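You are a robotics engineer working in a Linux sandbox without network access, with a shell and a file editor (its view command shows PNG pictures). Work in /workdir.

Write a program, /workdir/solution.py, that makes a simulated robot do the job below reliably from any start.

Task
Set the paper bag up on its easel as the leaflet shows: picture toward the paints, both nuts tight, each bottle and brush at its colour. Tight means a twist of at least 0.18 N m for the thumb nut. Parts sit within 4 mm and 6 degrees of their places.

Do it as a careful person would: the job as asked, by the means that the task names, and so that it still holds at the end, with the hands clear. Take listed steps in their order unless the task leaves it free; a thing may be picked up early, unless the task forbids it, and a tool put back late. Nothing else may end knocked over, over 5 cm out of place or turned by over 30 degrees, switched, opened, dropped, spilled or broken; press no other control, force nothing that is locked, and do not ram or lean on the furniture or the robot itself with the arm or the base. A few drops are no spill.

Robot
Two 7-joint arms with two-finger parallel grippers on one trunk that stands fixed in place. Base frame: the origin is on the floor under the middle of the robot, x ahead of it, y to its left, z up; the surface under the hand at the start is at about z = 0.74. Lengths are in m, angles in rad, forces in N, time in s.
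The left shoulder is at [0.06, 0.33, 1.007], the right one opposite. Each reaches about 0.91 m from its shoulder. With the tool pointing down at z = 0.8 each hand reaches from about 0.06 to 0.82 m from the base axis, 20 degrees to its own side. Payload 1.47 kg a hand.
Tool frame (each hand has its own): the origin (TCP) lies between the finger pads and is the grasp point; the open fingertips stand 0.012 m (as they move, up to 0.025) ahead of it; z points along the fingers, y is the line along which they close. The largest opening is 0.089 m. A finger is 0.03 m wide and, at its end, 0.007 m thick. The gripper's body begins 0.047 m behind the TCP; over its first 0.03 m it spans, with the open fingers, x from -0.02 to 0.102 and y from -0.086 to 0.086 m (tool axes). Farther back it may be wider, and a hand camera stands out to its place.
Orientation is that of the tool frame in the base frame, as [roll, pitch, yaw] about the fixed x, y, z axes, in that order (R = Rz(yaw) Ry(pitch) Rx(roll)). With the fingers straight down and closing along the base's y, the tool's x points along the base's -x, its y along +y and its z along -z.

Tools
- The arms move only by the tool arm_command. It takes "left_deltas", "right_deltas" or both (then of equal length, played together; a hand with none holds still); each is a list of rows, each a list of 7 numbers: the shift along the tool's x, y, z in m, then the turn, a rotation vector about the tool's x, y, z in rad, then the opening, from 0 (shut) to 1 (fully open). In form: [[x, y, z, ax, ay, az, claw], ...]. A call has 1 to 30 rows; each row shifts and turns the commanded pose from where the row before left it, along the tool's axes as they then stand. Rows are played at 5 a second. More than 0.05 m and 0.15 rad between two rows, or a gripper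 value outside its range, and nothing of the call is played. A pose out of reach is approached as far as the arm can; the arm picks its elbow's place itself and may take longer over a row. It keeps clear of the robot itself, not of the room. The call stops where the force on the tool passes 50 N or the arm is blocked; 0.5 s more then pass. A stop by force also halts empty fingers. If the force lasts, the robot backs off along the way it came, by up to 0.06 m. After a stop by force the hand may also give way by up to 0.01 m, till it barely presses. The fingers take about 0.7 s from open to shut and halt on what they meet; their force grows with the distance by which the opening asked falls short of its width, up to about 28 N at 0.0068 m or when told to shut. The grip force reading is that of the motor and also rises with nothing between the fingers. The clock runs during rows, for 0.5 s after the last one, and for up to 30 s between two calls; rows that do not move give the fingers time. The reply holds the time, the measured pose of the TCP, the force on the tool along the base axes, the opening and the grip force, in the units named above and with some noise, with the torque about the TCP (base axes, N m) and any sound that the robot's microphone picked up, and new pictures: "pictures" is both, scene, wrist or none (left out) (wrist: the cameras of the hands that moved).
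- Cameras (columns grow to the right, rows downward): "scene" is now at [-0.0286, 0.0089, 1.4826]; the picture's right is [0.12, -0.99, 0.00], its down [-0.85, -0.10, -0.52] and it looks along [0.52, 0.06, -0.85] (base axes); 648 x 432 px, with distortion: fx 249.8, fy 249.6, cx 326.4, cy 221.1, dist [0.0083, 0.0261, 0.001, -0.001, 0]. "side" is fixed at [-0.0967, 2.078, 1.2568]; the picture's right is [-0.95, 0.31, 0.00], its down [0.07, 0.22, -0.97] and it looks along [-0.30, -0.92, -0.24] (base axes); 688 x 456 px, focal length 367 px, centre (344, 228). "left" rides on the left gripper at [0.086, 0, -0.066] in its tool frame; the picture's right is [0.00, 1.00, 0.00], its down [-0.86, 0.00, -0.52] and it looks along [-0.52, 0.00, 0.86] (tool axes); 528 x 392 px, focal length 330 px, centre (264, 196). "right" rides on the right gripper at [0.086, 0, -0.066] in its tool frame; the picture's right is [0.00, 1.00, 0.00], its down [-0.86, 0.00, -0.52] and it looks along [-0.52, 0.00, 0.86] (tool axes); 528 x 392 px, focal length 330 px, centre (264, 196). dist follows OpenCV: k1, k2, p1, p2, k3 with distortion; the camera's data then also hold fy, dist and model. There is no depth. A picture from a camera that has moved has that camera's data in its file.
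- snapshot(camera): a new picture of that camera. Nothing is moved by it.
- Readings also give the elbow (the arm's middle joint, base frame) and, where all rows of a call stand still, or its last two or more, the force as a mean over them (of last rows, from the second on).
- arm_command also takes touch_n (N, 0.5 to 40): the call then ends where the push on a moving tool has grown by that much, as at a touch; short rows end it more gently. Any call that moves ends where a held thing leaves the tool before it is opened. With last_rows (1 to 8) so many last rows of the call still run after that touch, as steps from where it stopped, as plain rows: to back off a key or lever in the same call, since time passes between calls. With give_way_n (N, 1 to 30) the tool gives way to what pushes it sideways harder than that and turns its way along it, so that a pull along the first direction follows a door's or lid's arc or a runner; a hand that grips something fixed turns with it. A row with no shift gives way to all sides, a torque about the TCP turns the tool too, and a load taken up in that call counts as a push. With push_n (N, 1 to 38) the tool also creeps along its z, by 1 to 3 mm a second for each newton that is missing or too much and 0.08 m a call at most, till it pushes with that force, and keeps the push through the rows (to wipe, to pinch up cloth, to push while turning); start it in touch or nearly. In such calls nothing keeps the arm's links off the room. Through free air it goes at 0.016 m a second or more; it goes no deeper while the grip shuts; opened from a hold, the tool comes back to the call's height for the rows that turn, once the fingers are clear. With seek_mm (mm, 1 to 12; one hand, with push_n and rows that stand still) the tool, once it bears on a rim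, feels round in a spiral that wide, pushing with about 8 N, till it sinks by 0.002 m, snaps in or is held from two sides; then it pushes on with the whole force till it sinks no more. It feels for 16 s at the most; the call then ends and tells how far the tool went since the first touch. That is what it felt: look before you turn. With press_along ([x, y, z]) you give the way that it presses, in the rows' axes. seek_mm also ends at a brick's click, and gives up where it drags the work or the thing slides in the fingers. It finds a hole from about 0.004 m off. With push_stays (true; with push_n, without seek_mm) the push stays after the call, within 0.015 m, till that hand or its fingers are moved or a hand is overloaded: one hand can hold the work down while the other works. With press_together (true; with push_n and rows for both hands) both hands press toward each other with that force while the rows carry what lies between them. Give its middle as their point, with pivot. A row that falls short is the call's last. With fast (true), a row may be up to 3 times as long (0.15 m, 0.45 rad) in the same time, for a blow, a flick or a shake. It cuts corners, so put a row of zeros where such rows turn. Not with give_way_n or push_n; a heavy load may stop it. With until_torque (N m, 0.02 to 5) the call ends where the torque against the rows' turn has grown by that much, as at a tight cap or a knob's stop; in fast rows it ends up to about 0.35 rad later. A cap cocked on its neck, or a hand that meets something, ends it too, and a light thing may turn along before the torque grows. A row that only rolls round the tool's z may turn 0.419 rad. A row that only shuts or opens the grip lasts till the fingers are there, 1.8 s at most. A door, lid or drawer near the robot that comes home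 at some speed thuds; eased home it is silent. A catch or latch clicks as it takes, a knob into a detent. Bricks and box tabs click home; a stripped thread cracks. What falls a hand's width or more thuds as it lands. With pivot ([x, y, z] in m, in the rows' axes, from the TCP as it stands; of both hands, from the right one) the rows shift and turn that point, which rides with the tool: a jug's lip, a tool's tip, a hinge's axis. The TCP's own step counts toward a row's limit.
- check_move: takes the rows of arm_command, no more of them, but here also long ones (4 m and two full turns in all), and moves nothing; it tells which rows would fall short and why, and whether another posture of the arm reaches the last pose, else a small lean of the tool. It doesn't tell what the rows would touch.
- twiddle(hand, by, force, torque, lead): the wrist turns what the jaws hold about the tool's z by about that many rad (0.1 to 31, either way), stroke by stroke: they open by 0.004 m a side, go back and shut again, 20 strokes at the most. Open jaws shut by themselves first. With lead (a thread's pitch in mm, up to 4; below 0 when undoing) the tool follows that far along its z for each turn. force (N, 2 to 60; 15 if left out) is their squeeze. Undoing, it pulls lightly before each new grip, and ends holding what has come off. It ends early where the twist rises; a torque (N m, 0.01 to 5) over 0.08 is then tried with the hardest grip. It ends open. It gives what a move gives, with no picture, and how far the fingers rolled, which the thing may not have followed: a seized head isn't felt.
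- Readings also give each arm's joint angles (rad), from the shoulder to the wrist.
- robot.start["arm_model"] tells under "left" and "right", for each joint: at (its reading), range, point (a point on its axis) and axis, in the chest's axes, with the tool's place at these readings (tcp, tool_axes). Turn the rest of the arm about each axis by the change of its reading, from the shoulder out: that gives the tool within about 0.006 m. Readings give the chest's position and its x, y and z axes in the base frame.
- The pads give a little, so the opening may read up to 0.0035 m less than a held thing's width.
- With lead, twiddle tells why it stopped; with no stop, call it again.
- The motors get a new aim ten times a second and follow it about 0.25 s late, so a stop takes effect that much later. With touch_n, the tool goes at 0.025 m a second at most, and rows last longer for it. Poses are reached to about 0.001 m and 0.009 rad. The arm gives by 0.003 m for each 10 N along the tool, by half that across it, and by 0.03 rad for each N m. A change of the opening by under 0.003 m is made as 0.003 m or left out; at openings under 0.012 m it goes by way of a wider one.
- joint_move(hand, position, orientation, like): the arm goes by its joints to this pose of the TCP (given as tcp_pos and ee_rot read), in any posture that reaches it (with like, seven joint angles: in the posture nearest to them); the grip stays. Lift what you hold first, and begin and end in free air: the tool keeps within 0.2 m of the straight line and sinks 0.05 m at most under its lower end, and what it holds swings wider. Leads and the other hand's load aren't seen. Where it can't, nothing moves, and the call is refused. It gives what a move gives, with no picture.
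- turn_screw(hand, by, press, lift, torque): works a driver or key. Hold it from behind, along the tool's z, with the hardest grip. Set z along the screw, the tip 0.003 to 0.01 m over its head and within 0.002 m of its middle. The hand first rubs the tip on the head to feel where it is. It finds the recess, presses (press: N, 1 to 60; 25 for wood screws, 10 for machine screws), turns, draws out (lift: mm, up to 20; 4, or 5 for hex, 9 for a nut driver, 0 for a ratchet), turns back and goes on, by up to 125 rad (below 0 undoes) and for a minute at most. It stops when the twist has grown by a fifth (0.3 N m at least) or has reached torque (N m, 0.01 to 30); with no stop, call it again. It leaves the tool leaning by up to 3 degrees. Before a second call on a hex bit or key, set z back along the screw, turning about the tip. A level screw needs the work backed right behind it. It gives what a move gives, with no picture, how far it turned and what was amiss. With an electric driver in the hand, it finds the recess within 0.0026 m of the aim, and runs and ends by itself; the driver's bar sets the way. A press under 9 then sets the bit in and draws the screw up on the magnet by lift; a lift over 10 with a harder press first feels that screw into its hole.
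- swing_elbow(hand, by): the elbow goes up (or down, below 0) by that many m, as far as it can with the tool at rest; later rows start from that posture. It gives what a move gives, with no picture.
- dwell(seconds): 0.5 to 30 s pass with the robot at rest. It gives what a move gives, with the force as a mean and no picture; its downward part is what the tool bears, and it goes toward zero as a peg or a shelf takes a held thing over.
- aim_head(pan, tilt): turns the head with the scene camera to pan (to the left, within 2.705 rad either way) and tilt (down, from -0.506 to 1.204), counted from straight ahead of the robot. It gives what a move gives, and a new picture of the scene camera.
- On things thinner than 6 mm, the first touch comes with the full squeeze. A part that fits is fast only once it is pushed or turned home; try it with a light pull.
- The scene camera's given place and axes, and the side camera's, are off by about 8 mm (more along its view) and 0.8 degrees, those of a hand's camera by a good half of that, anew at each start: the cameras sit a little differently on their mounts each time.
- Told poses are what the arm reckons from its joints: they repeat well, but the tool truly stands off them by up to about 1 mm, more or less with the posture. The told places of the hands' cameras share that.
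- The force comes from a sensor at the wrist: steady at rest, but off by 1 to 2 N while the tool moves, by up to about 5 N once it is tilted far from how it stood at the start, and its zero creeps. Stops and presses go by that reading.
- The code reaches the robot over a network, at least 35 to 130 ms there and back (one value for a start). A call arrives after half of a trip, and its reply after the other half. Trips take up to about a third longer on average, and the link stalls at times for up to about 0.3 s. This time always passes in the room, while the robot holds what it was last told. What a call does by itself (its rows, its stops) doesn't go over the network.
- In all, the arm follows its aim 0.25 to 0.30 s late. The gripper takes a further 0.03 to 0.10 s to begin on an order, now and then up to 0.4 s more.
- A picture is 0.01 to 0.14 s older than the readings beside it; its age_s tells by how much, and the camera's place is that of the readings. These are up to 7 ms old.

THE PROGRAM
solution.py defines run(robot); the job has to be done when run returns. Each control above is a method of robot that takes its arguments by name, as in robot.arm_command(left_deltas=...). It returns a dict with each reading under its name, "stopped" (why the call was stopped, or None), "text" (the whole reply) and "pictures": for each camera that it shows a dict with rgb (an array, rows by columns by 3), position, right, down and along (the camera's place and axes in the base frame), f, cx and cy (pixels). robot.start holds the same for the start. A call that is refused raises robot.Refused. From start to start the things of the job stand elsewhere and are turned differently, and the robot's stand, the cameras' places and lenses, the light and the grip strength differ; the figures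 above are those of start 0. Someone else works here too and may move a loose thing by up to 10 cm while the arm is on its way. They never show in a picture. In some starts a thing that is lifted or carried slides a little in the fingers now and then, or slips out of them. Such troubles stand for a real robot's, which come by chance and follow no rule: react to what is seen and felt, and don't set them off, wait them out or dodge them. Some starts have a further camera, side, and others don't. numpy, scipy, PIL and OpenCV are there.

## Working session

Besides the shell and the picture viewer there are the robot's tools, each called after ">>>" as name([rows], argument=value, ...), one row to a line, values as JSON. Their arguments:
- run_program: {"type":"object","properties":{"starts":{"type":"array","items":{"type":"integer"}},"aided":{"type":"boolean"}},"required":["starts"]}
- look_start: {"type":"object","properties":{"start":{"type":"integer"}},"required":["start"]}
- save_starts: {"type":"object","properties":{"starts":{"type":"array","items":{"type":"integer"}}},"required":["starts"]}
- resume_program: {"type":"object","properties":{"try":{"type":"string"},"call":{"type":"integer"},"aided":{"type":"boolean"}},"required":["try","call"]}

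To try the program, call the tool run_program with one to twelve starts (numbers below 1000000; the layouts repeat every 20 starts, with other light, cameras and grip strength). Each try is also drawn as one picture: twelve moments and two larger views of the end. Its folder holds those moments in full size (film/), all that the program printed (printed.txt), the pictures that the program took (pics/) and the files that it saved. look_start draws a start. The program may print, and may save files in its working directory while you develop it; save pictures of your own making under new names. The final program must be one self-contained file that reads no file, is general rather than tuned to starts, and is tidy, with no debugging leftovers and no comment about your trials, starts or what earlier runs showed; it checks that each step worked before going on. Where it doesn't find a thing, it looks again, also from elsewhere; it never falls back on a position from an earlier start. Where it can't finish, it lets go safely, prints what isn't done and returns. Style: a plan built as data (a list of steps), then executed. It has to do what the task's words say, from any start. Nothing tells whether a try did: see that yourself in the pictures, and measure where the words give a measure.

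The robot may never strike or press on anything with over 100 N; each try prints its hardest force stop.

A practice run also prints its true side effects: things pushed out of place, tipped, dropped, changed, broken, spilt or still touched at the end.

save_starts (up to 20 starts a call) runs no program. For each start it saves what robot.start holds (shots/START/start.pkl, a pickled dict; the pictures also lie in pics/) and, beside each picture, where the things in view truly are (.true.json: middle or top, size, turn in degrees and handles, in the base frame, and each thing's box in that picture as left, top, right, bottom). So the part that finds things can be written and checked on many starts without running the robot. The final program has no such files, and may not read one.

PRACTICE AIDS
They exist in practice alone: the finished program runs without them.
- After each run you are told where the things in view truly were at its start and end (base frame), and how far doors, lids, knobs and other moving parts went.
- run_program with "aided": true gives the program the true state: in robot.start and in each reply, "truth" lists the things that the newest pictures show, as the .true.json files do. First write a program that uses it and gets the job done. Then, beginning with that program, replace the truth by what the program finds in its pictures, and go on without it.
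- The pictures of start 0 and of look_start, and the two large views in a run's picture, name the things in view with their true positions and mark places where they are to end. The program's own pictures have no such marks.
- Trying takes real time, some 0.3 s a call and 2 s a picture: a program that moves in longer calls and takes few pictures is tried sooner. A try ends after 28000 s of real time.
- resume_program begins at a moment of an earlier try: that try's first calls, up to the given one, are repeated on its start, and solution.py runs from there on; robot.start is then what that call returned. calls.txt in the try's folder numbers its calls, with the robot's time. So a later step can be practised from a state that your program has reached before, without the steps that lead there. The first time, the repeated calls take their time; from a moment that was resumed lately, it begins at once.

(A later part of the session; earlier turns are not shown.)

```bash
cd /workdir && cat src/d_arm.py
```

```text
# ------------------------------------------------------------------ the arms

UPPER_ARM, FOREARM, WRIST_OFFSET, HAND_LENGTH, ELBOW_SIZE = 297.7, 351.2, 76, 247, 110


def between(start, goal, pace, sweep, laps=0):
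    """Poses on the straight way to goal, at most pace mm and sweep degrees apart; laps adds whole rolls."""
    change = inv(start) @ goal
    swing = unit(np.cross(Z, change[:3, 2])) * angle_between(Z, change[:3, 2])
    roll = heading(twist([0, 0, 0, *-swing]) @ change) + 360 * laps
    count = int(max(norm(change[:3, 3]) / pace, np.hypot(norm(swing), roll) / sweep)) + 1
    shares = np.arange(1, count + 1)[:, None] / count
    return start @ twist(shares * [*change[:3, 3], *swing]) @ twist(shares * [0, 0, 0, 0, 0, roll])


class Arm:
    """One arm: its readings, the pose it was last told, and a model of what it can reach."""

    def __init__(self, robot, side):
        self.robot, self.side, self.sign = robot, side, 1 if side == 'left' else -1
        start, model = robot.start, robot.start['arm_model'][side]
        self.points = 1000 * (np.array(model['point']) @ start['chest axes'] + start['chest position'])
        self.axes = unit(np.array(model['axis']) @ start['chest axes'])
        self.rest, self.ranges, self.shoulder = np.degrees(model['at']), np.degrees(model['range']), self.points[1]
        self.mount, self.held, self.parked, self.dropped = Body(None, EYE), None, False, False
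        self.read(start)
        self.home = self.pose
        self.aim, self.sag, self.jaws = self.pose, np.zeros(3), self.opening

    def read(self, reply):
        def value(name):
            return np.array(reply[f'{self.side}_{name}'], float)
        self.pose = twist([*1000 * value('tcp_pos'), *Rotation.from_euler('xyz', value('ee_rot')).as_rotvec(True)])
        self.opening, self.elbow = min(1000 * float(value('opening')), WIDE_OPEN), 1000 * value('elbow')
        self.force, self.joints = value('wrist_force'), np.degrees(value('joint angles'))
        self.roll = self.joints[6]

    def bodies(self):
        """The hand, the forearm, the upper arm and its stand, as they are now."""
        limbs = [Body(hand(round(self.opening)).shape, self.pose)]
        for a, b in pairwise([carry(self.pose, -HAND_LENGTH * Z)[0], self.elbow, self.shoulder, self.shoulder - 300 * Z]):
            slant = unit(np.cross(Z, a - b) + 1e-6 * X) * angle_between(Z, a - b)
            limbs.append(Body(Shape([box(span(130), span(130), (-50, norm(a - b)), drawn=False)]), twist([*b, *slant])))
        return limbs

    def posture(self, tools):
        """With the elbow up: the reach left over, the last joint's angle, the wrist's bend, elbow and wrist."""
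        along = tools[..., :3, 2]
        hub = tools[..., :3, 3] - HAND_LENGTH * along
        fore = unit(hub - self.shoulder) - 0.3 * Z
        for _ in range(3):
            out = unit(fore - along * dot(fore, along)[..., None])
            wrist = hub - WRIST_OFFSET * out
            line = unit(wrist - self.shoulder)
            length = np.clip(norm(wrist - self.shoulder, axis=-1, keepdims=True), 60, UPPER_ARM + FOREARM - 1)
            ahead = (UPPER_ARM ** 2 - FOREARM ** 2 + length ** 2) / (2 * length)
            up = unit(Z - line * line[..., 2:])
            elbow = self.shoulder + ahead * line + np.sqrt(np.maximum(UPPER_ARM ** 2 - ahead ** 2, 0)) * up
            inward = np.cross(np.cross(up, line), unit(wrist - elbow))
            fore = unit(unit(wrist - elbow) + 0.226 * inward)
        roll = self.sign * np.degrees(np.arctan2(dot(out, tools[..., :3, 1]), dot(out, tools[..., :3, 0])))
        bend = angle_between(fore, along) * np.where(dot(out, inward) < 0.35, 1, -1)
        return SimpleNamespace(slack=UPPER_ARM + FOREARM - norm(wrist - self.shoulder, axis=-1), roll=roll, bend=bend,
                               elbow=elbow, wrist=wrist, hub=hub)

    def strain(self, tools):
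        """A cost for how awkward each pose is; infinite where it is out of reach."""
        at = self.posture(tools)
        fit = (at.slack > 6) & (at.slack < 505) & (at.bend > 10) & (at.bend < 150) & (abs(at.roll) < 166)
        for point, pillar in product((at.wrist, at.hub, tools[..., :3, 3]), (0 * X, self.shoulder * [1, -1, 0])):
            fit &= norm((point - pillar)[..., :2], axis=-1) > 190
        tilt = angle_between(tools[..., :3, 2], -Z)
        cost = (25 / np.maximum(at.slack, 1) + ramp(at.slack, 440, 505) + 2 * ramp(at.bend, 35, 10)
                + ramp(abs(at.roll), 135, 166) + ramp(self.sign * tools[..., 1, 3], 0, -300) + tilt / 80 + (tilt / 55) ** 2)
        return np.where(fit, cost, np.inf)

    def clearance(self, tools, planes):
        """How far hand, forearm and load keep from the solids."""
        at = self.posture(tools)
        forearm = at.wrist[:, None] + np.linspace(0, 1, 6)[:, None] * (at.elbow - at.wrist)[:, None]
        least = np.minimum(hand_clearance(tools, max(self.opening, self.jaws), planes),
                           clearance(forearm, np.full(6, 62), planes))
        if self.held:
            rims = carry(tools @ self.held.local, self.held.shape.rims[::2])
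            rims[:, ::2, 2] -= self.held.slide
            least = np.minimum(least, clearance(rims, np.zeros(rims.shape[1]), planes))
        return least

    def rows(self, poses):
        steps = untwist(inv([self.aim, *poses[:-1]]) @ poses)
        return np.c_[steps[:, :3] / 1000, np.radians(steps[:, 3:]), np.full(len(steps), self.jaws / WIDE_OPEN)].tolist()

    def links(self, joints):
        """The joints' points and axes, and the tool's pose, at these angles."""
        turns = twist(np.c_[np.zeros((7, 3)), self.axes * (joints - self.rest)[:, None]])
        turns[:, :3, 3] = self.points - rotate(turns, self.points[:, None])[:, 0]
        moves = np.array(list(accumulate(turns, np.matmul)))
        return carry(moves, self.points[:, None])[:, 0], rotate(moves, self.axes[:, None])[:, 0], moves[6] @ self.home

    def nudge(self, joints, goal, free=1):
        """The least move of the free joints that brings the tool to a pose nearby."""
        points, axes, tool = self.links(joints)
        rates = np.r_[np.radians(np.cross(axes, tool[:3, 3] - points)).T, axes.T] * free
        move = np.linalg.pinv(rates) @ np.r_[(goal - tool)[:3, 3], untwist(goal @ inv(tool))[3:]]
        return joints + move * 15 / max(abs(move).max(), 15)

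    def allows(self, joints):
        return ((joints > 0.98 * self.ranges[:, 0]) & (joints < 0.98 * self.ranges[:, 1])).all()

    def unwound(self, joints, planes):
        """The joints for the same pose with the elbow up and the upper arm untwisted, if the way to them is clear."""
        tool = self.links(joints)[2]
        ahead = self.posture(tool).wrist - self.shoulder
        like = np.r_[-self.sign * np.degrees(np.arctan2(ahead[1], ahead[0])), 0, 0, joints[3:]]
        for _ in range(16):
            like = self.nudge(like, tool, np.arange(7) != 2)
        tools = np.array([self.links(each)[2] for each in np.linspace(joints, like, 7)])
        room, strayed = self.clearance(tools, planes), norm(untwist(inv(tool) @ tools), axis=1)
        if room.min() > min(12, room[0] - 2) and strayed.max() < 50 and strayed[-1] < 1 and self.allows(like):
            return like
        return None

    def unwind(self, planes):
        """Takes back the twist that the upper arm gathers as the arm moves about."""
        like = self.unwound(self.joints, planes)
        if like is not None:
            with suppress(self.robot.Refused):
                return self.read(self.robot.joint_move(
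                    hand=self.side, position=(self.aim[:3, 3] / 1000).tolist(), like=np.radians(like).tolist(),
                    orientation=Rotation.from_matrix(self.aim[:3, :3]).as_euler('xyz').tolist()))
        self.read(self.robot.swing_elbow(hand=self.side, by=0.3))
        self.aim = self.pose

    def stretches(self, poses, planes):
        """Cuts a way where the arm has to unwind.  Gives nothing if a joint or the elbow would not get through."""
        joints, pieces, elbows = self.joints, [[]], []
        for a, b in pairwise([self.aim, *poses]):
            like = self.unwound(joints, planes) if abs(joints[2]) > 45 and len(pieces[-1]) > 2 else None
            if like is not None:
                joints = like
                pieces.append([])
            for pose in between(a, b, 15, 4):
                joints = self.nudge(joints, pose)
            if not self.allows(joints) and self.allows(self.joints) or abs(joints[2]) > max(80, abs(self.joints[2]) + 20):
                return []
            pieces[-1].append(b)
            elbows.append(self.links(joints)[0][3:4])
        room = clearance(np.array(elbows), np.array([ELBOW_SIZE]), planes)
        return pieces if room.min() > min(10, room[0] - 2) else []

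    def reaches(self, poses):
        some = np.array(poses)[::-1][::len(poses) // 28 + 1][::-1]
        return 'fall short' not in self.robot.check_move(**{f'{self.side}_deltas': self.rows(some)})['text']

    def play(self, poses, **until):
        """Moves through the poses, one row each.  Returns whether the touch or torque asked for ended it."""
        self.parked = False
        for first in range(0, len(poses), 30):
            some = np.array(poses[first:first + 30])
            way, was_off = [self.aim, *some], untwist(inv(self.pose) @ self.aim)
            reply = self.robot.arm_command(**{f'{self.side}_deltas': self.rows(some)}, **until)
            self.read(reply)
            self.aim, why = some[-1], reply['stopped'] or ''
            off = untwist(inv(self.pose) @ self.aim) - was_off
            short = not why and (norm(off[:3]) > 6 or norm(off[3:]) > 2.5 or 'out of reach' in reply['text'])
            if 'now the measured' in reply['text'] or 'out of reach' in reply['text']:
                self.aim = self.pose
            elif why:
                passed = np.concatenate([between(a, b, 0.2, 0.5) for a, b in pairwise(way)])
                self.aim = passed[norm(untwist(inv(self.pose) @ passed), axis=1).argmin()]
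            if self.held and self.jaws == 0 and ('left the tool' in why or self.opening < 1):
                part, self.held, self.dropped = self.held, None, True
                part.lose()
                raise Trouble(f'the {part.name} slipped out of the fingers')
            if short:
                raise Trouble(f'the {self.side} hand fell short of its aim')
            if until and ('changed by as much' in why or 'torque grew' in why):
                return True
            if why and 'left the tool' not in why:
                raise Trouble(why)
        return False

    def glide(self, goal, pace=20, tip=(0, 0, 0), **until):
        """Goes straight to goal through free air.  A turn too small for the arm is left out, but tip still arrives."""
        if norm(untwist(inv(self.pose) @ goal)[3:]) < 0.45:
            goal = shift(*(carry(goal, tip) - carry(self.pose, tip))[0] + (self.pose - self.aim)[:3, 3]) @ self.aim
        touched = self.play(between(self.aim, shift(*self.sag) @ goal, pace, min(pace, 7)), **until)
        if not touched:
            self.sag = (self.sag + (self.aim - self.pose)[:3, 3]) / 2
        return touched

    def rise(self, height, pace, **until):
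        """Goes straight up, or down, from its aim, whatever bends the arm meanwhile."""
        return self.play(between(self.aim, shift(z=height) @ self.aim, pace, 9), **until)

    def grip(self, opening):
        self.jaws = min(opening, WIDE_OPEN)
        self.play([self.aim])

    @staticmethod
    def detours(start, goal):
        """Lists of poses by way of which the hand may go from start to goal, the plainest first."""
        top = max(start[2, 3], goal[2, 3])
        over = [[shift(-pull, 0, top + rise - end[2, 3]) @ end for end in (start, goal)]
                for pull, rise in sorted(product((0, 70, 150), (0, 25, 60, 110, 170, 240)), key=sum)]
        anyhow = [[shift(*RANDOM.normal((-60, 0, 60), 70)) @ end for end in (start, goal)] for _ in range(60)]
        return [[], *over, *anyhow]

    @staticmethod
    def low_detours(start, goal):
        """Such lists for a hand that stays low and rises only beside its goal."""
        besides = [shift(*aside) @ goal for reach in (0, 160, 280, 400) for aside in ring(reach, 8 if reach else 1)]
        return [[raised(start, lift), raised(beside, start[2, 3] + lift - goal[2, 3]), beside]
                for lift in (0, 35, 80) if start[2, 3] + lift < goal[2, 3] for beside in besides]

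    def routes(self, goal, planes, risk):
        """Yields clear ways to goal as lists of (from, to, laps); if a risk is given, those with the least first."""
        start, roll, detours = self.aim, self.roll, self.detours(self.aim, goal)
        if risk:
            detours = sorted(detours + self.low_detours(start, goal), key=lambda detour: sum(
                risk(between(a, b, 20, 8)) for a, b in pairwise([start, *detour, goal])))
        at_ends = self.clearance(np.array([start, goal]), planes)
        for detour, laps in product(detours, (0, 1, -1)):
            corners = [start, *detour, goal]
            legs = [(a, b, laps * (k == len(detour) // 2)) for k, (a, b) in enumerate(pairwise(corners))]
            poses = np.concatenate([start[None]] + [between(a, b, 12, 4, extra) for a, b, extra in legs])
            at = self.posture(poses)
            rolls = np.unwrap(at.roll, period=360)
            rolls += 360 * np.round((roll - rolls[0]) / 360)
            if (abs(rolls).max() > max(167, abs(rolls[0]) + 2) or abs(rolls[-1]) > 180
                    or at.slack.min() < min(4, at.slack[0] - 1) or at.slack.max() > max(515, at.slack[0] + 1)
                    or at.bend.min() < min(5, at.bend[0] - 1)):
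                continue
            gone = np.r_[0, np.cumsum(norm(np.diff(poses[:, :3, 3], axis=0), axis=1))]
            needed = np.minimum(at_ends[0] + 0.2 * gone, at_ends[1] + 0.2 * (gone[-1] - gone)).clip(None, 20) - 1.5
            if all((self.clearance(poses[k::3], planes) >= needed[k::3]).all() for k in range(min(3, len(poses)))):
                yield legs

    def travel(self, goal, planes, risk=None):
        """Goes to goal on a way that keeps clear of the solids."""
        pace = 20 if self.held else 45
        for twisted in (30, 8):
            if abs(self.joints[2]) > twisted:
                self.unwind(planes)
            for legs in islice(self.routes(goal, planes, risk), 4):
                pieces = self.stretches([pose for a, b, laps in legs for pose in [*between(a, b, pace, 8, laps), b]] + [goal], planes)
                if pieces and self.reaches(pieces[0]):
                    return self.follow(pieces, planes)
        raise NoWay(f'the {self.side} hand has no clear way')

    def follow(self, pieces, planes):
        self.play(pieces[0])
        for piece in pieces[1:]:
            self.unwind(planes)
            if not self.reaches(piece):
                raise NoWay(f'the {self.side} hand cannot go on')
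            self.play(piece)
        self.forget_drift(0.25)

    def forget_drift(self, share):
        """Takes this share of the gap between aim and pose for drift of the aim, and the rest for sag."""
        self.aim = self.pose @ twist((1 - share) * untwist(inv(self.pose) @ self.aim))
        self.sag = (self.aim - self.pose)[:3, 3]
```

```bash
cd /workdir && cat src/e_see.py
```

```text
# ------------------------------------------------------ finding the things

VIEW_PLAY = (0.7, 0.7, 0.7, 0.07, 0.07, 0.07)
MOUNT_PLAY = (4, 4, 7, 0.5, 0.5, 0.5)
LOOKS = np.array([turn(Z, way) @ turn(Y, -tilt) @ DOWN @ turn(Z, roll)
                  for tilt in (0, 18, 36, 54, 72) for way in ALL_ROUND[:12 if tilt else 1] for roll in ALL_ROUND])


class Scene:
    """What is known of the table, and the means to find out more."""

    def __init__(self, robot):
        self.robot = robot
        self.left, self.right = self.arms = Arm(robot, 'left'), Arm(robot, 'right')
        self.head_mount = Body(None, EYE)
        self.parts = kit()
        self.base, self.board = Body(BASE), Body(BOARD)
        self.racks, self.table = Body(RACKS, EYE, self.board), Body(TABLE, EYE, self.board)
        self.keep_out = [Body(shape, EYE, self.board) for shape in [UNSURVEYED, *KEEP_OUT]]
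        self.views = {}

    def other(self, arm):
        return self.left if arm is self.right else self.right

    def things(self, but=None):
        """All bodies that are known and can be seen."""
        found = [part for part in self.parts.values() if part.local is not None and part is not but]
        return [self.base, self.racks, self.board, *found]

    def obstacles(self, arm):
        if self.board.local is None:
            return planes_of([Body(UNKNOWN_ROOM, EYE), *self.other(arm).bodies()])
        lost = [Body(Shape([box(span(70), span(70), (0, part.shape.corners[:, 2].max() + 30), drawn=False)]),
                     shift(*part.last_seen[:2], self.board.pose[2, 3]))
                for part in self.parts.values() if part.local is None and part.last_seen is not None]
        return planes_of([*self.things(arm.held), *lost, self.table, *self.keep_out, *self.other(arm).bodies()])

    def photo(self, arm=None):
        """A new picture from an arm's camera, or from the head."""
        camera = arm.side if arm else 'scene'
        picture = self.robot.snapshot(camera=camera)['pictures'][camera]
        blinds = [body for each in self.arms for body in each.bodies()[:1 if each is arm else 2]]
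        return View(picture, arm.mount if arm else self.head_mount, blinds)

    def park(self, arm):
        """Takes the arm out of the way, and the other one first if that hems it in."""
        try:
            self.stand_aside(arm)
        except NoWay:
            self.stand_aside(self.other(arm))
            self.stand_aside(arm)

    def stand_aside(self, arm):
        if not arm.parked:
            poses = np.array([shift(x, arm.sign * y, 1120) @ turn(Z, yaw) @ DOWN
                              for x, y in ((330, 410), (330, 470), (300, 540)) for yaw in ALL_ROUND])
            self.go_to_best(arm, poses, abs(arm.posture(poses).roll - arm.roll) / 60 - abs(poses[:, 1, 3]) / 100)
            if not arm.held and arm.jaws < WIDE_OPEN:
                arm.grip(WIDE_OPEN)
            arm.parked = True

    def move(self, arm, goal):
        """Takes the arm to goal, and the other one out of its way if need be.  A load is kept low and off the table's edge."""
        def risk(tools):
            x, y, height = carry(inv(self.board.pose) @ tools @ arm.held.local, arm.held.shape.middle)[:, 0].T
            return (height + 40) @ (1 + 3 * ramp(x, -40, -200) + ramp(x, 100, 200) + ramp(abs(y), 350, 500))

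        other = self.other(arm)
        if arm.clearance(goal[None], planes_of(other.bodies()))[0] < 15:
            self.park(other)
        try:
            arm.travel(goal, self.obstacles(arm), arm.held and risk)
        except NoWay:
            if other.parked:
                raise
            self.park(other)
            arm.travel(goal, self.obstacles(arm), arm.held and risk)

    def go_to_best(self, arm, poses, costs, planes=None, accept=lambda pose: True):
        """Goes to the cheapest of the poses that is clear and can be reached."""
        planes = self.obstacles(arm) if planes is None else planes
        costs = costs + arm.strain(poses)
        order = np.argsort(costs)[:min(1200, np.isfinite(costs).sum())]
        fit = (pose for pose in poses[order] if accept(pose) and arm.clearance(pose[None], planes)[0] > 22)
        for pose in islice(fit, 5):
            with suppress(NoWay):
                return arm.travel(pose, planes)
        raise NoWay(f'the {arm.side} hand finds no place to go to')

    def look(self, arm, target, distance, along, yaw=None, planes=None, past=()):
        """A picture of target from about that distance and along about that direction, past the given things."""
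        aims = np.array([shift(*-reach * unit(np.array([aside, 0, 1]))) for reach in (distance, 1.25 * distance)
                         for aside in (0, 0.3, -0.3)])
        cameras = (shift(*target) @ LOOKS @ LENS @ shift(*-inv(LENS)[:3, :3] @ LENS[:3, 3]))[:, None] @ aims
        off_middle = np.tile([0, 0.5, 0.5, 0.7, 1.2, 1.2], len(LOOKS))
        cameras = cameras.reshape(-1, 4, 4)
        tools = cameras @ inv(LENS)
        costs = (off_middle + (angle_between(target - cameras[:, :3, 3], along) / 18) ** 2
                 + norm(tools[:, :3, 3] - arm.pose[:3, 3], axis=1) / 400)
        if yaw is None:
            costs += abs(arm.posture(tools).roll - arm.roll) / 120
        else:
            costs += (angle_between(tools[:, :3, 1], rotate(turn(Z, yaw), Y)) / 30) ** 2
        blinds = planes_of([*self.other(arm).bodies(), *past]) - [0, 0, 0, 10]
        blinds = blinds[gaps(blinds, target[None])[0] > 0]
        self.go_to_best(arm, tools, costs, planes, lambda tool: entry(blinds, (tool @ LENS)[:3, 3], target[None])[0] > 1)
        return self.photo(arm)

    def look_over(self, arm, spot, distance, yaw, slant):
        """A picture of a spot on the board with the hand turned by yaw and the sight slanting from the upright."""
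        yaw = arm.sign * yaw + heading(self.board.pose)
        along = rotate(turn(Z, yaw) @ turn(Y, -slant), -Z)
        return self.look(arm, carry(self.board.pose, (*spot, BASE_TOP))[0], distance, along, yaw)

    def find_easel(self):
        """Finds the base roughly from the head, or else from the hands."""
        def glances():
            yield self.photo()
            for arm in self.arms:
                self.park(arm)
            for pan, tilt in ((0, 0.95), (0.3, 0.8), (-0.3, 0.8)):
                self.robot.aim_head(pan=pan, tilt=tilt)
                yield self.photo()
            for arm in self.arms:
                yield self.look(arm, np.array([560, arm.sign * 80, TABLE_HEIGHT]), 450, X - 2 * Z)
                self.park(arm)
        for view in glances():
            fit, pose = spot_base(view)
            if fit > 0.7:
                self.base.put(pose)
                self.board.put(pose)
                return
        raise Trouble('the base is nowhere to be seen')

    def survey(self, side):
        """Learns from several views of the base how this hand's camera sits, then looks over its half of the board."""
        arm = getattr(self, side)
        self.park(self.other(arm))
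        first, views = not self.views, []
        for yaw, slant in ((0, 38), (90, 12), (180, 0), (270, 32)):
            view = self.look_over(arm, (0, 0), 270, yaw, slant)
            if first and not views:
                fit, pose = spot_base(view)
                if fit < 0.6:
                    raise Trouble('the base is not where the head saw it')
                self.base.put(pose)
                self.board.put(pose)
            seen, _ = climb(BASE, self.base.pose, self.base.pose, (6, 6, 5, 0.5, 0.5, 0.8), [(view, view.depth([]))], 12)
            view.local = inv(view.camera) @ self.base.pose @ inv(seen) @ view.camera
            views.append(view)
        spread = (10, 10, 0.3, 0.05, 0.05, 2) if first else (0.5, 0.5, 0.2, 0.02, 0.02, 0.1)
        adjust(views, [self.base], {self.base: (self.base.pose, spread)},
               loose={arm.mount: MOUNT_PLAY, **dict.fromkeys(views, VIEW_PLAY)})
        if agreement(self.base, views, [self.base])[0] < 0.5:
            raise Trouble(f'the {side} camera does not make out the base')
        self.base.put(levelled(self.base.pose))
        if first:
            self.board.put(self.base.pose)
        views += [self.look_over(arm, (-60, arm.sign * 290), 340, yaw, slant) for yaw, slant in ((270, 5), (90, 25), (20, 38))]
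        self.views[side] = views

    def take_stock(self):
        """Finds the board and every part in the survey's pictures."""
        views = [view for side in self.views.values() for view in side]
        sights = [(view, view.depth([self.base])) for view in views]
        for spread in (3, 40):
            pose, _ = climb(RACKS, self.board.pose, self.board.pose, (spread, spread, 0, 0, 0, spread / 6), sights)
            self.board.put(pose)
            adjust(views, [self.board, self.racks], {self.board: (pose, (2, 2, 0.01, 0.01, 0.01, 0.3))}, [self.base])
            if agreement(self.racks, views, self.things())[0] > 0.35:
                break
        for part in sorted(self.parts.values(), key=lambda part: part.rack is None):
            if not self.search(part, views):
                self.find(part)
        self.keep_out = [body for body in self.keep_out if body.shape is not UNSURVEYED]

    def resting(self, shape, poses):
        """The poses, raised or lowered until the shape rests on what is under it."""
        points = carry(poses, shape.rims[::len(shape.rims) // 60 + 1])
        sky = self.board.pose[:3, 3] + 1e7 * Z
        share = entry(planes_of([self.table, self.board, self.racks, self.base]), sky, points.reshape(-1, 3))
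        room = ((np.minimum(share, 1.0001) - 1) * 1e7).reshape(points.shape[:2]).min(1)
        return twist(room[:, None] * [0, 0, -1, 0, 0, 0]) @ poses

    def likely_spots(self, part, sights):
        """The places on the table at which the pictures agree best on the part's colour."""
        grid = np.mgrid[-230:260:6, -560:560:6, 4:70:14].reshape(3, -1).T
        points, votes = carry(self.board.pose, grid), np.zeros(len(grid))
        for view, depth in sights:
            local = carry(inv(view.camera), points)
            pixels = view.pixels(local)
            cells = view.index(pixels)
            shown = cv2.blur(view.colours[part.kind.colour].astype(np.float32), (5, 5))
            votes += shown[cells] * (view.inside(pixels) & (local[:, 2] < depth[cells]) & (local[:, 2] > 30))
        for twin in self.things(part):
            if twin.shape is part.shape:
                votes[gaps(twin.planes, points).min(-1) < 8] = 0
        for _ in range(4):
            spot = points[votes.argmax()]
            if votes.max() > 0.3:
                yield spot
            votes[norm((points - spot)[:, :2], axis=1) < 30] = 0

    def search(self, part, views):
        """Looks for the part in these pictures: in its rack first, then anywhere and lying anyhow."""
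        sights = [(view, view.depth(self.things(part))) for view in views]

        def nearest(point):
            def size(sight):
                local = carry(inv(sight[0].camera), point)
                pixel = sight[0].pixels(local)
                shown = sight[0].inside(pixel, 15)[0] and 30 < local[0, 2] < sight[1][sight[0].index(pixel)][0] + 10
                return shown * sight[0].focal / norm(local)
            return sorted(filter(size, sights), key=size)[-4:]

        def settle_on(pose, frame, spread, some):
            part.put(pose)
            adjust([view for view, _ in some], [part], {part: (frame, spread)}, self.things())
            share, length = agreement(part, [view for view, _ in some], self.things())
            if share < 0.55 or length < 80:
                part.put(None)
            return part.local is not None

        homes = [] if part.rack is None else [self.board.pose @ part.rack]
        for home in homes + [self.base.pose @ part.place] * (part.last_seen is not None):
            some = nearest(carry(home, part.shape.middle)[0])
            if some and settle_on(home, home, (1, 1, 0.3, 1, 1, 1.5), some):
                return True
        found = []
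        for spot in self.likely_spots(part, sights):
            some, count = nearest(spot), 500
            turns = twist(RANDOM.uniform(0, 360, (count, 1)) * [0, 0, 0, 0, 0, 1]) @ RANDOM.choice(part.kind.rests, count)
            inner = RANDOM.choice(part.shape.rims, (count, 2)).mean(1)
            turns[:, :3, 3] = spot - np.einsum('nij,nj->ni', turns[:, :3, :3], inner)
            seeds = self.resting(part.shape, turns)
            for seed in seeds[np.argsort(-match(part.shape, seeds, some, rough=True))[:3 * bool(some)]]:
                frame = shift(*carry(seed, part.shape.middle)[0])
                tip = 700 / np.ptp(part.shape.corners, axis=0).max()
                found.append((*climb(part.shape, seed, frame, (7, 7, 3, tip, tip, tip), some, 10), some))
        if not found:
            return False
        pose, score, some = max(found, key=lambda each: each[1])
        if score < 10 or not settle_on(pose, shift(*carry(pose, part.shape.middle)[0]), (3, 3, 3, 6, 6, 6), some):
            return False
        self.square_up(part)
        rested = self.resting(part.shape, part.pose[None])[0]
        if abs(rested[2, 3] - part.pose[2, 3]) < 3:
            part.put(rested)
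        if part.kind.round:
            axis = part.pose[:3, 2]
            slant = turn(Z, np.degrees(np.arctan2(axis[1], axis[0]))) @ turn(Y, angle_between(axis, Z))
            part.put(shift(*part.pose[:3, 3]) @ slant)
        return True

    def square_up(self, part):
        """Takes a part that stands all but level as level, and one that has no top as right side up."""
        middle = part.shape.middle
        if part.kind.flips and part.pose[2, 2] < 0:
            part.put(part.pose @ shift(*middle) @ turn(Y, 180) @ shift(*-middle))
        level = levelled(part.pose @ shift(*middle)) @ shift(*-middle)
        if norm(carry(level, part.shape.corners) - carry(part.pose, part.shape.corners), axis=1).max() < 1.8:
            part.put(level, part.parent)

    def find(self, part):
        """Looks about for a part until it is found: where it was last seen, and then all over the table."""
        spots = [(x, y) for y in (0, -300, 300) for x in (-90, 110)]
        if part.last_seen is not None:
            here = carry(inv(self.board.pose), part.last_seen)[0, :2]
            spots = [here] + sorted(spots, key=lambda spot: norm(spot - here))
        for spot in spots:
            point = carry(self.board.pose, (*spot, 20))[0]
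            arm = min(self.arms, key=lambda arm: norm(arm.shoulder - point) + 1000 * bool(arm.held))
            self.park(self.other(arm))
            views = []
            for along in ((0.5, -0.3, -1), (0.1, 0.45, -1)):
                with suppress(NoWay):
                    views.append(self.look(arm, point, 330, np.array(along)))
            if views and self.search(part, views):
                return
        raise Trouble(f'the {part.name} is nowhere to be seen')

    def follow_base(self, views):
        """Finds the base anew if the pictures do not show it where it was.  Returns whether it has moved."""
        known, (share, length) = self.base.local, agreement(self.base, views, self.things())
        if share > 0.5 or length < 300:
            return False
        sights = [(view, view.depth([self.racks, *(arm.held for arm in self.arms if arm.held)])) for view in views]
        for start in chain([known], (pose for fit, pose in map(spot_base, views) if fit > 0.5)):
            start = raised(start, known[2, 3] - start[2, 3])
            self.base.put(climb(BASE, start, start, (6, 6, 0, 0, 0, 1.5), sights, 12)[0])
            if agreement(self.base, views, self.things())[0] > max(share + 0.15, 0.45):
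                return True
        self.base.put(known)
        return False

    def gauge(self, part, views, frame, spread, wide=None):
        """Fits the part and the easel together, so that the cameras' errors drop out.

        spread tells how far the part may be off along frame's axes.  A pose as far off as wide
        is taken instead if the pictures clearly show it.  Returns whether the part shows.
        """
        posts = [each for each in self.parts.values() if each.seated and each is not part and each.kind in (upright(), bar())]
        things, loose = self.things(), dict.fromkeys(views, VIEW_PLAY)
        known = {body: body.local for body in (self.base, *posts, part)}

        def fit(pose=None):
            for body, local in known.items():
                body.local = local
            if pose is not None:
                part.put(pose, part.parent)
            free = {self.base: (self.base.pose, (0.7, 0.7, 0.1, 0.01, 0.01, 0.2)),
                    **{each: (each.pose, (0.25, 0.25, 0.1, 0.2, 0.2, 0.3)) for each in posts}, part: (frame, spread)}
            adjust(views, list(known), free, things, loose)
            return part.pose

        def rating(pose, rival):
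            part.put(pose, part.parent)
            return agreement(part, views, things, rival)

        def evidence(pose):
            share, length = rating(pose, pose @ shift(z=5))
            return (share - 0.4) * length

        best = fit()
        if self.follow_base(views):
            known[self.base] = self.base.local
            best = fit()
        if wide is not None:
            far, _ = climb(part.shape, best, frame, wide, [(view, view.depth(self.things(part))) for view in views], 12)
            far = fit(max((far @ shift(z=z) for z in np.arange(-3 * wide[2], 3 * wide[2], 1.2)), key=evidence))
            (share, length), (rival_share, _) = rating(far, best), rating(best, far)
            best = far if length > 40 and share > max(rival_share + 0.15, 0.5) else fit()
        share, length = rating(best, None)
        return share > 0.55 and length > 40

    def resight(self, part, view):
        """Whether the part still shows where it was known to be; if so, its pose is refined."""
        before, parent = part.pose, part.parent
        if self.gauge(part, [view], shift(*part.middle), (0.8, 0.8, 0.3, 0.3, 0.3, 0.6), (4, 4, 0.3, 0.5, 0.5, 3)):
            self.square_up(part)
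            return True
        part.put(before, parent)
        return False
```

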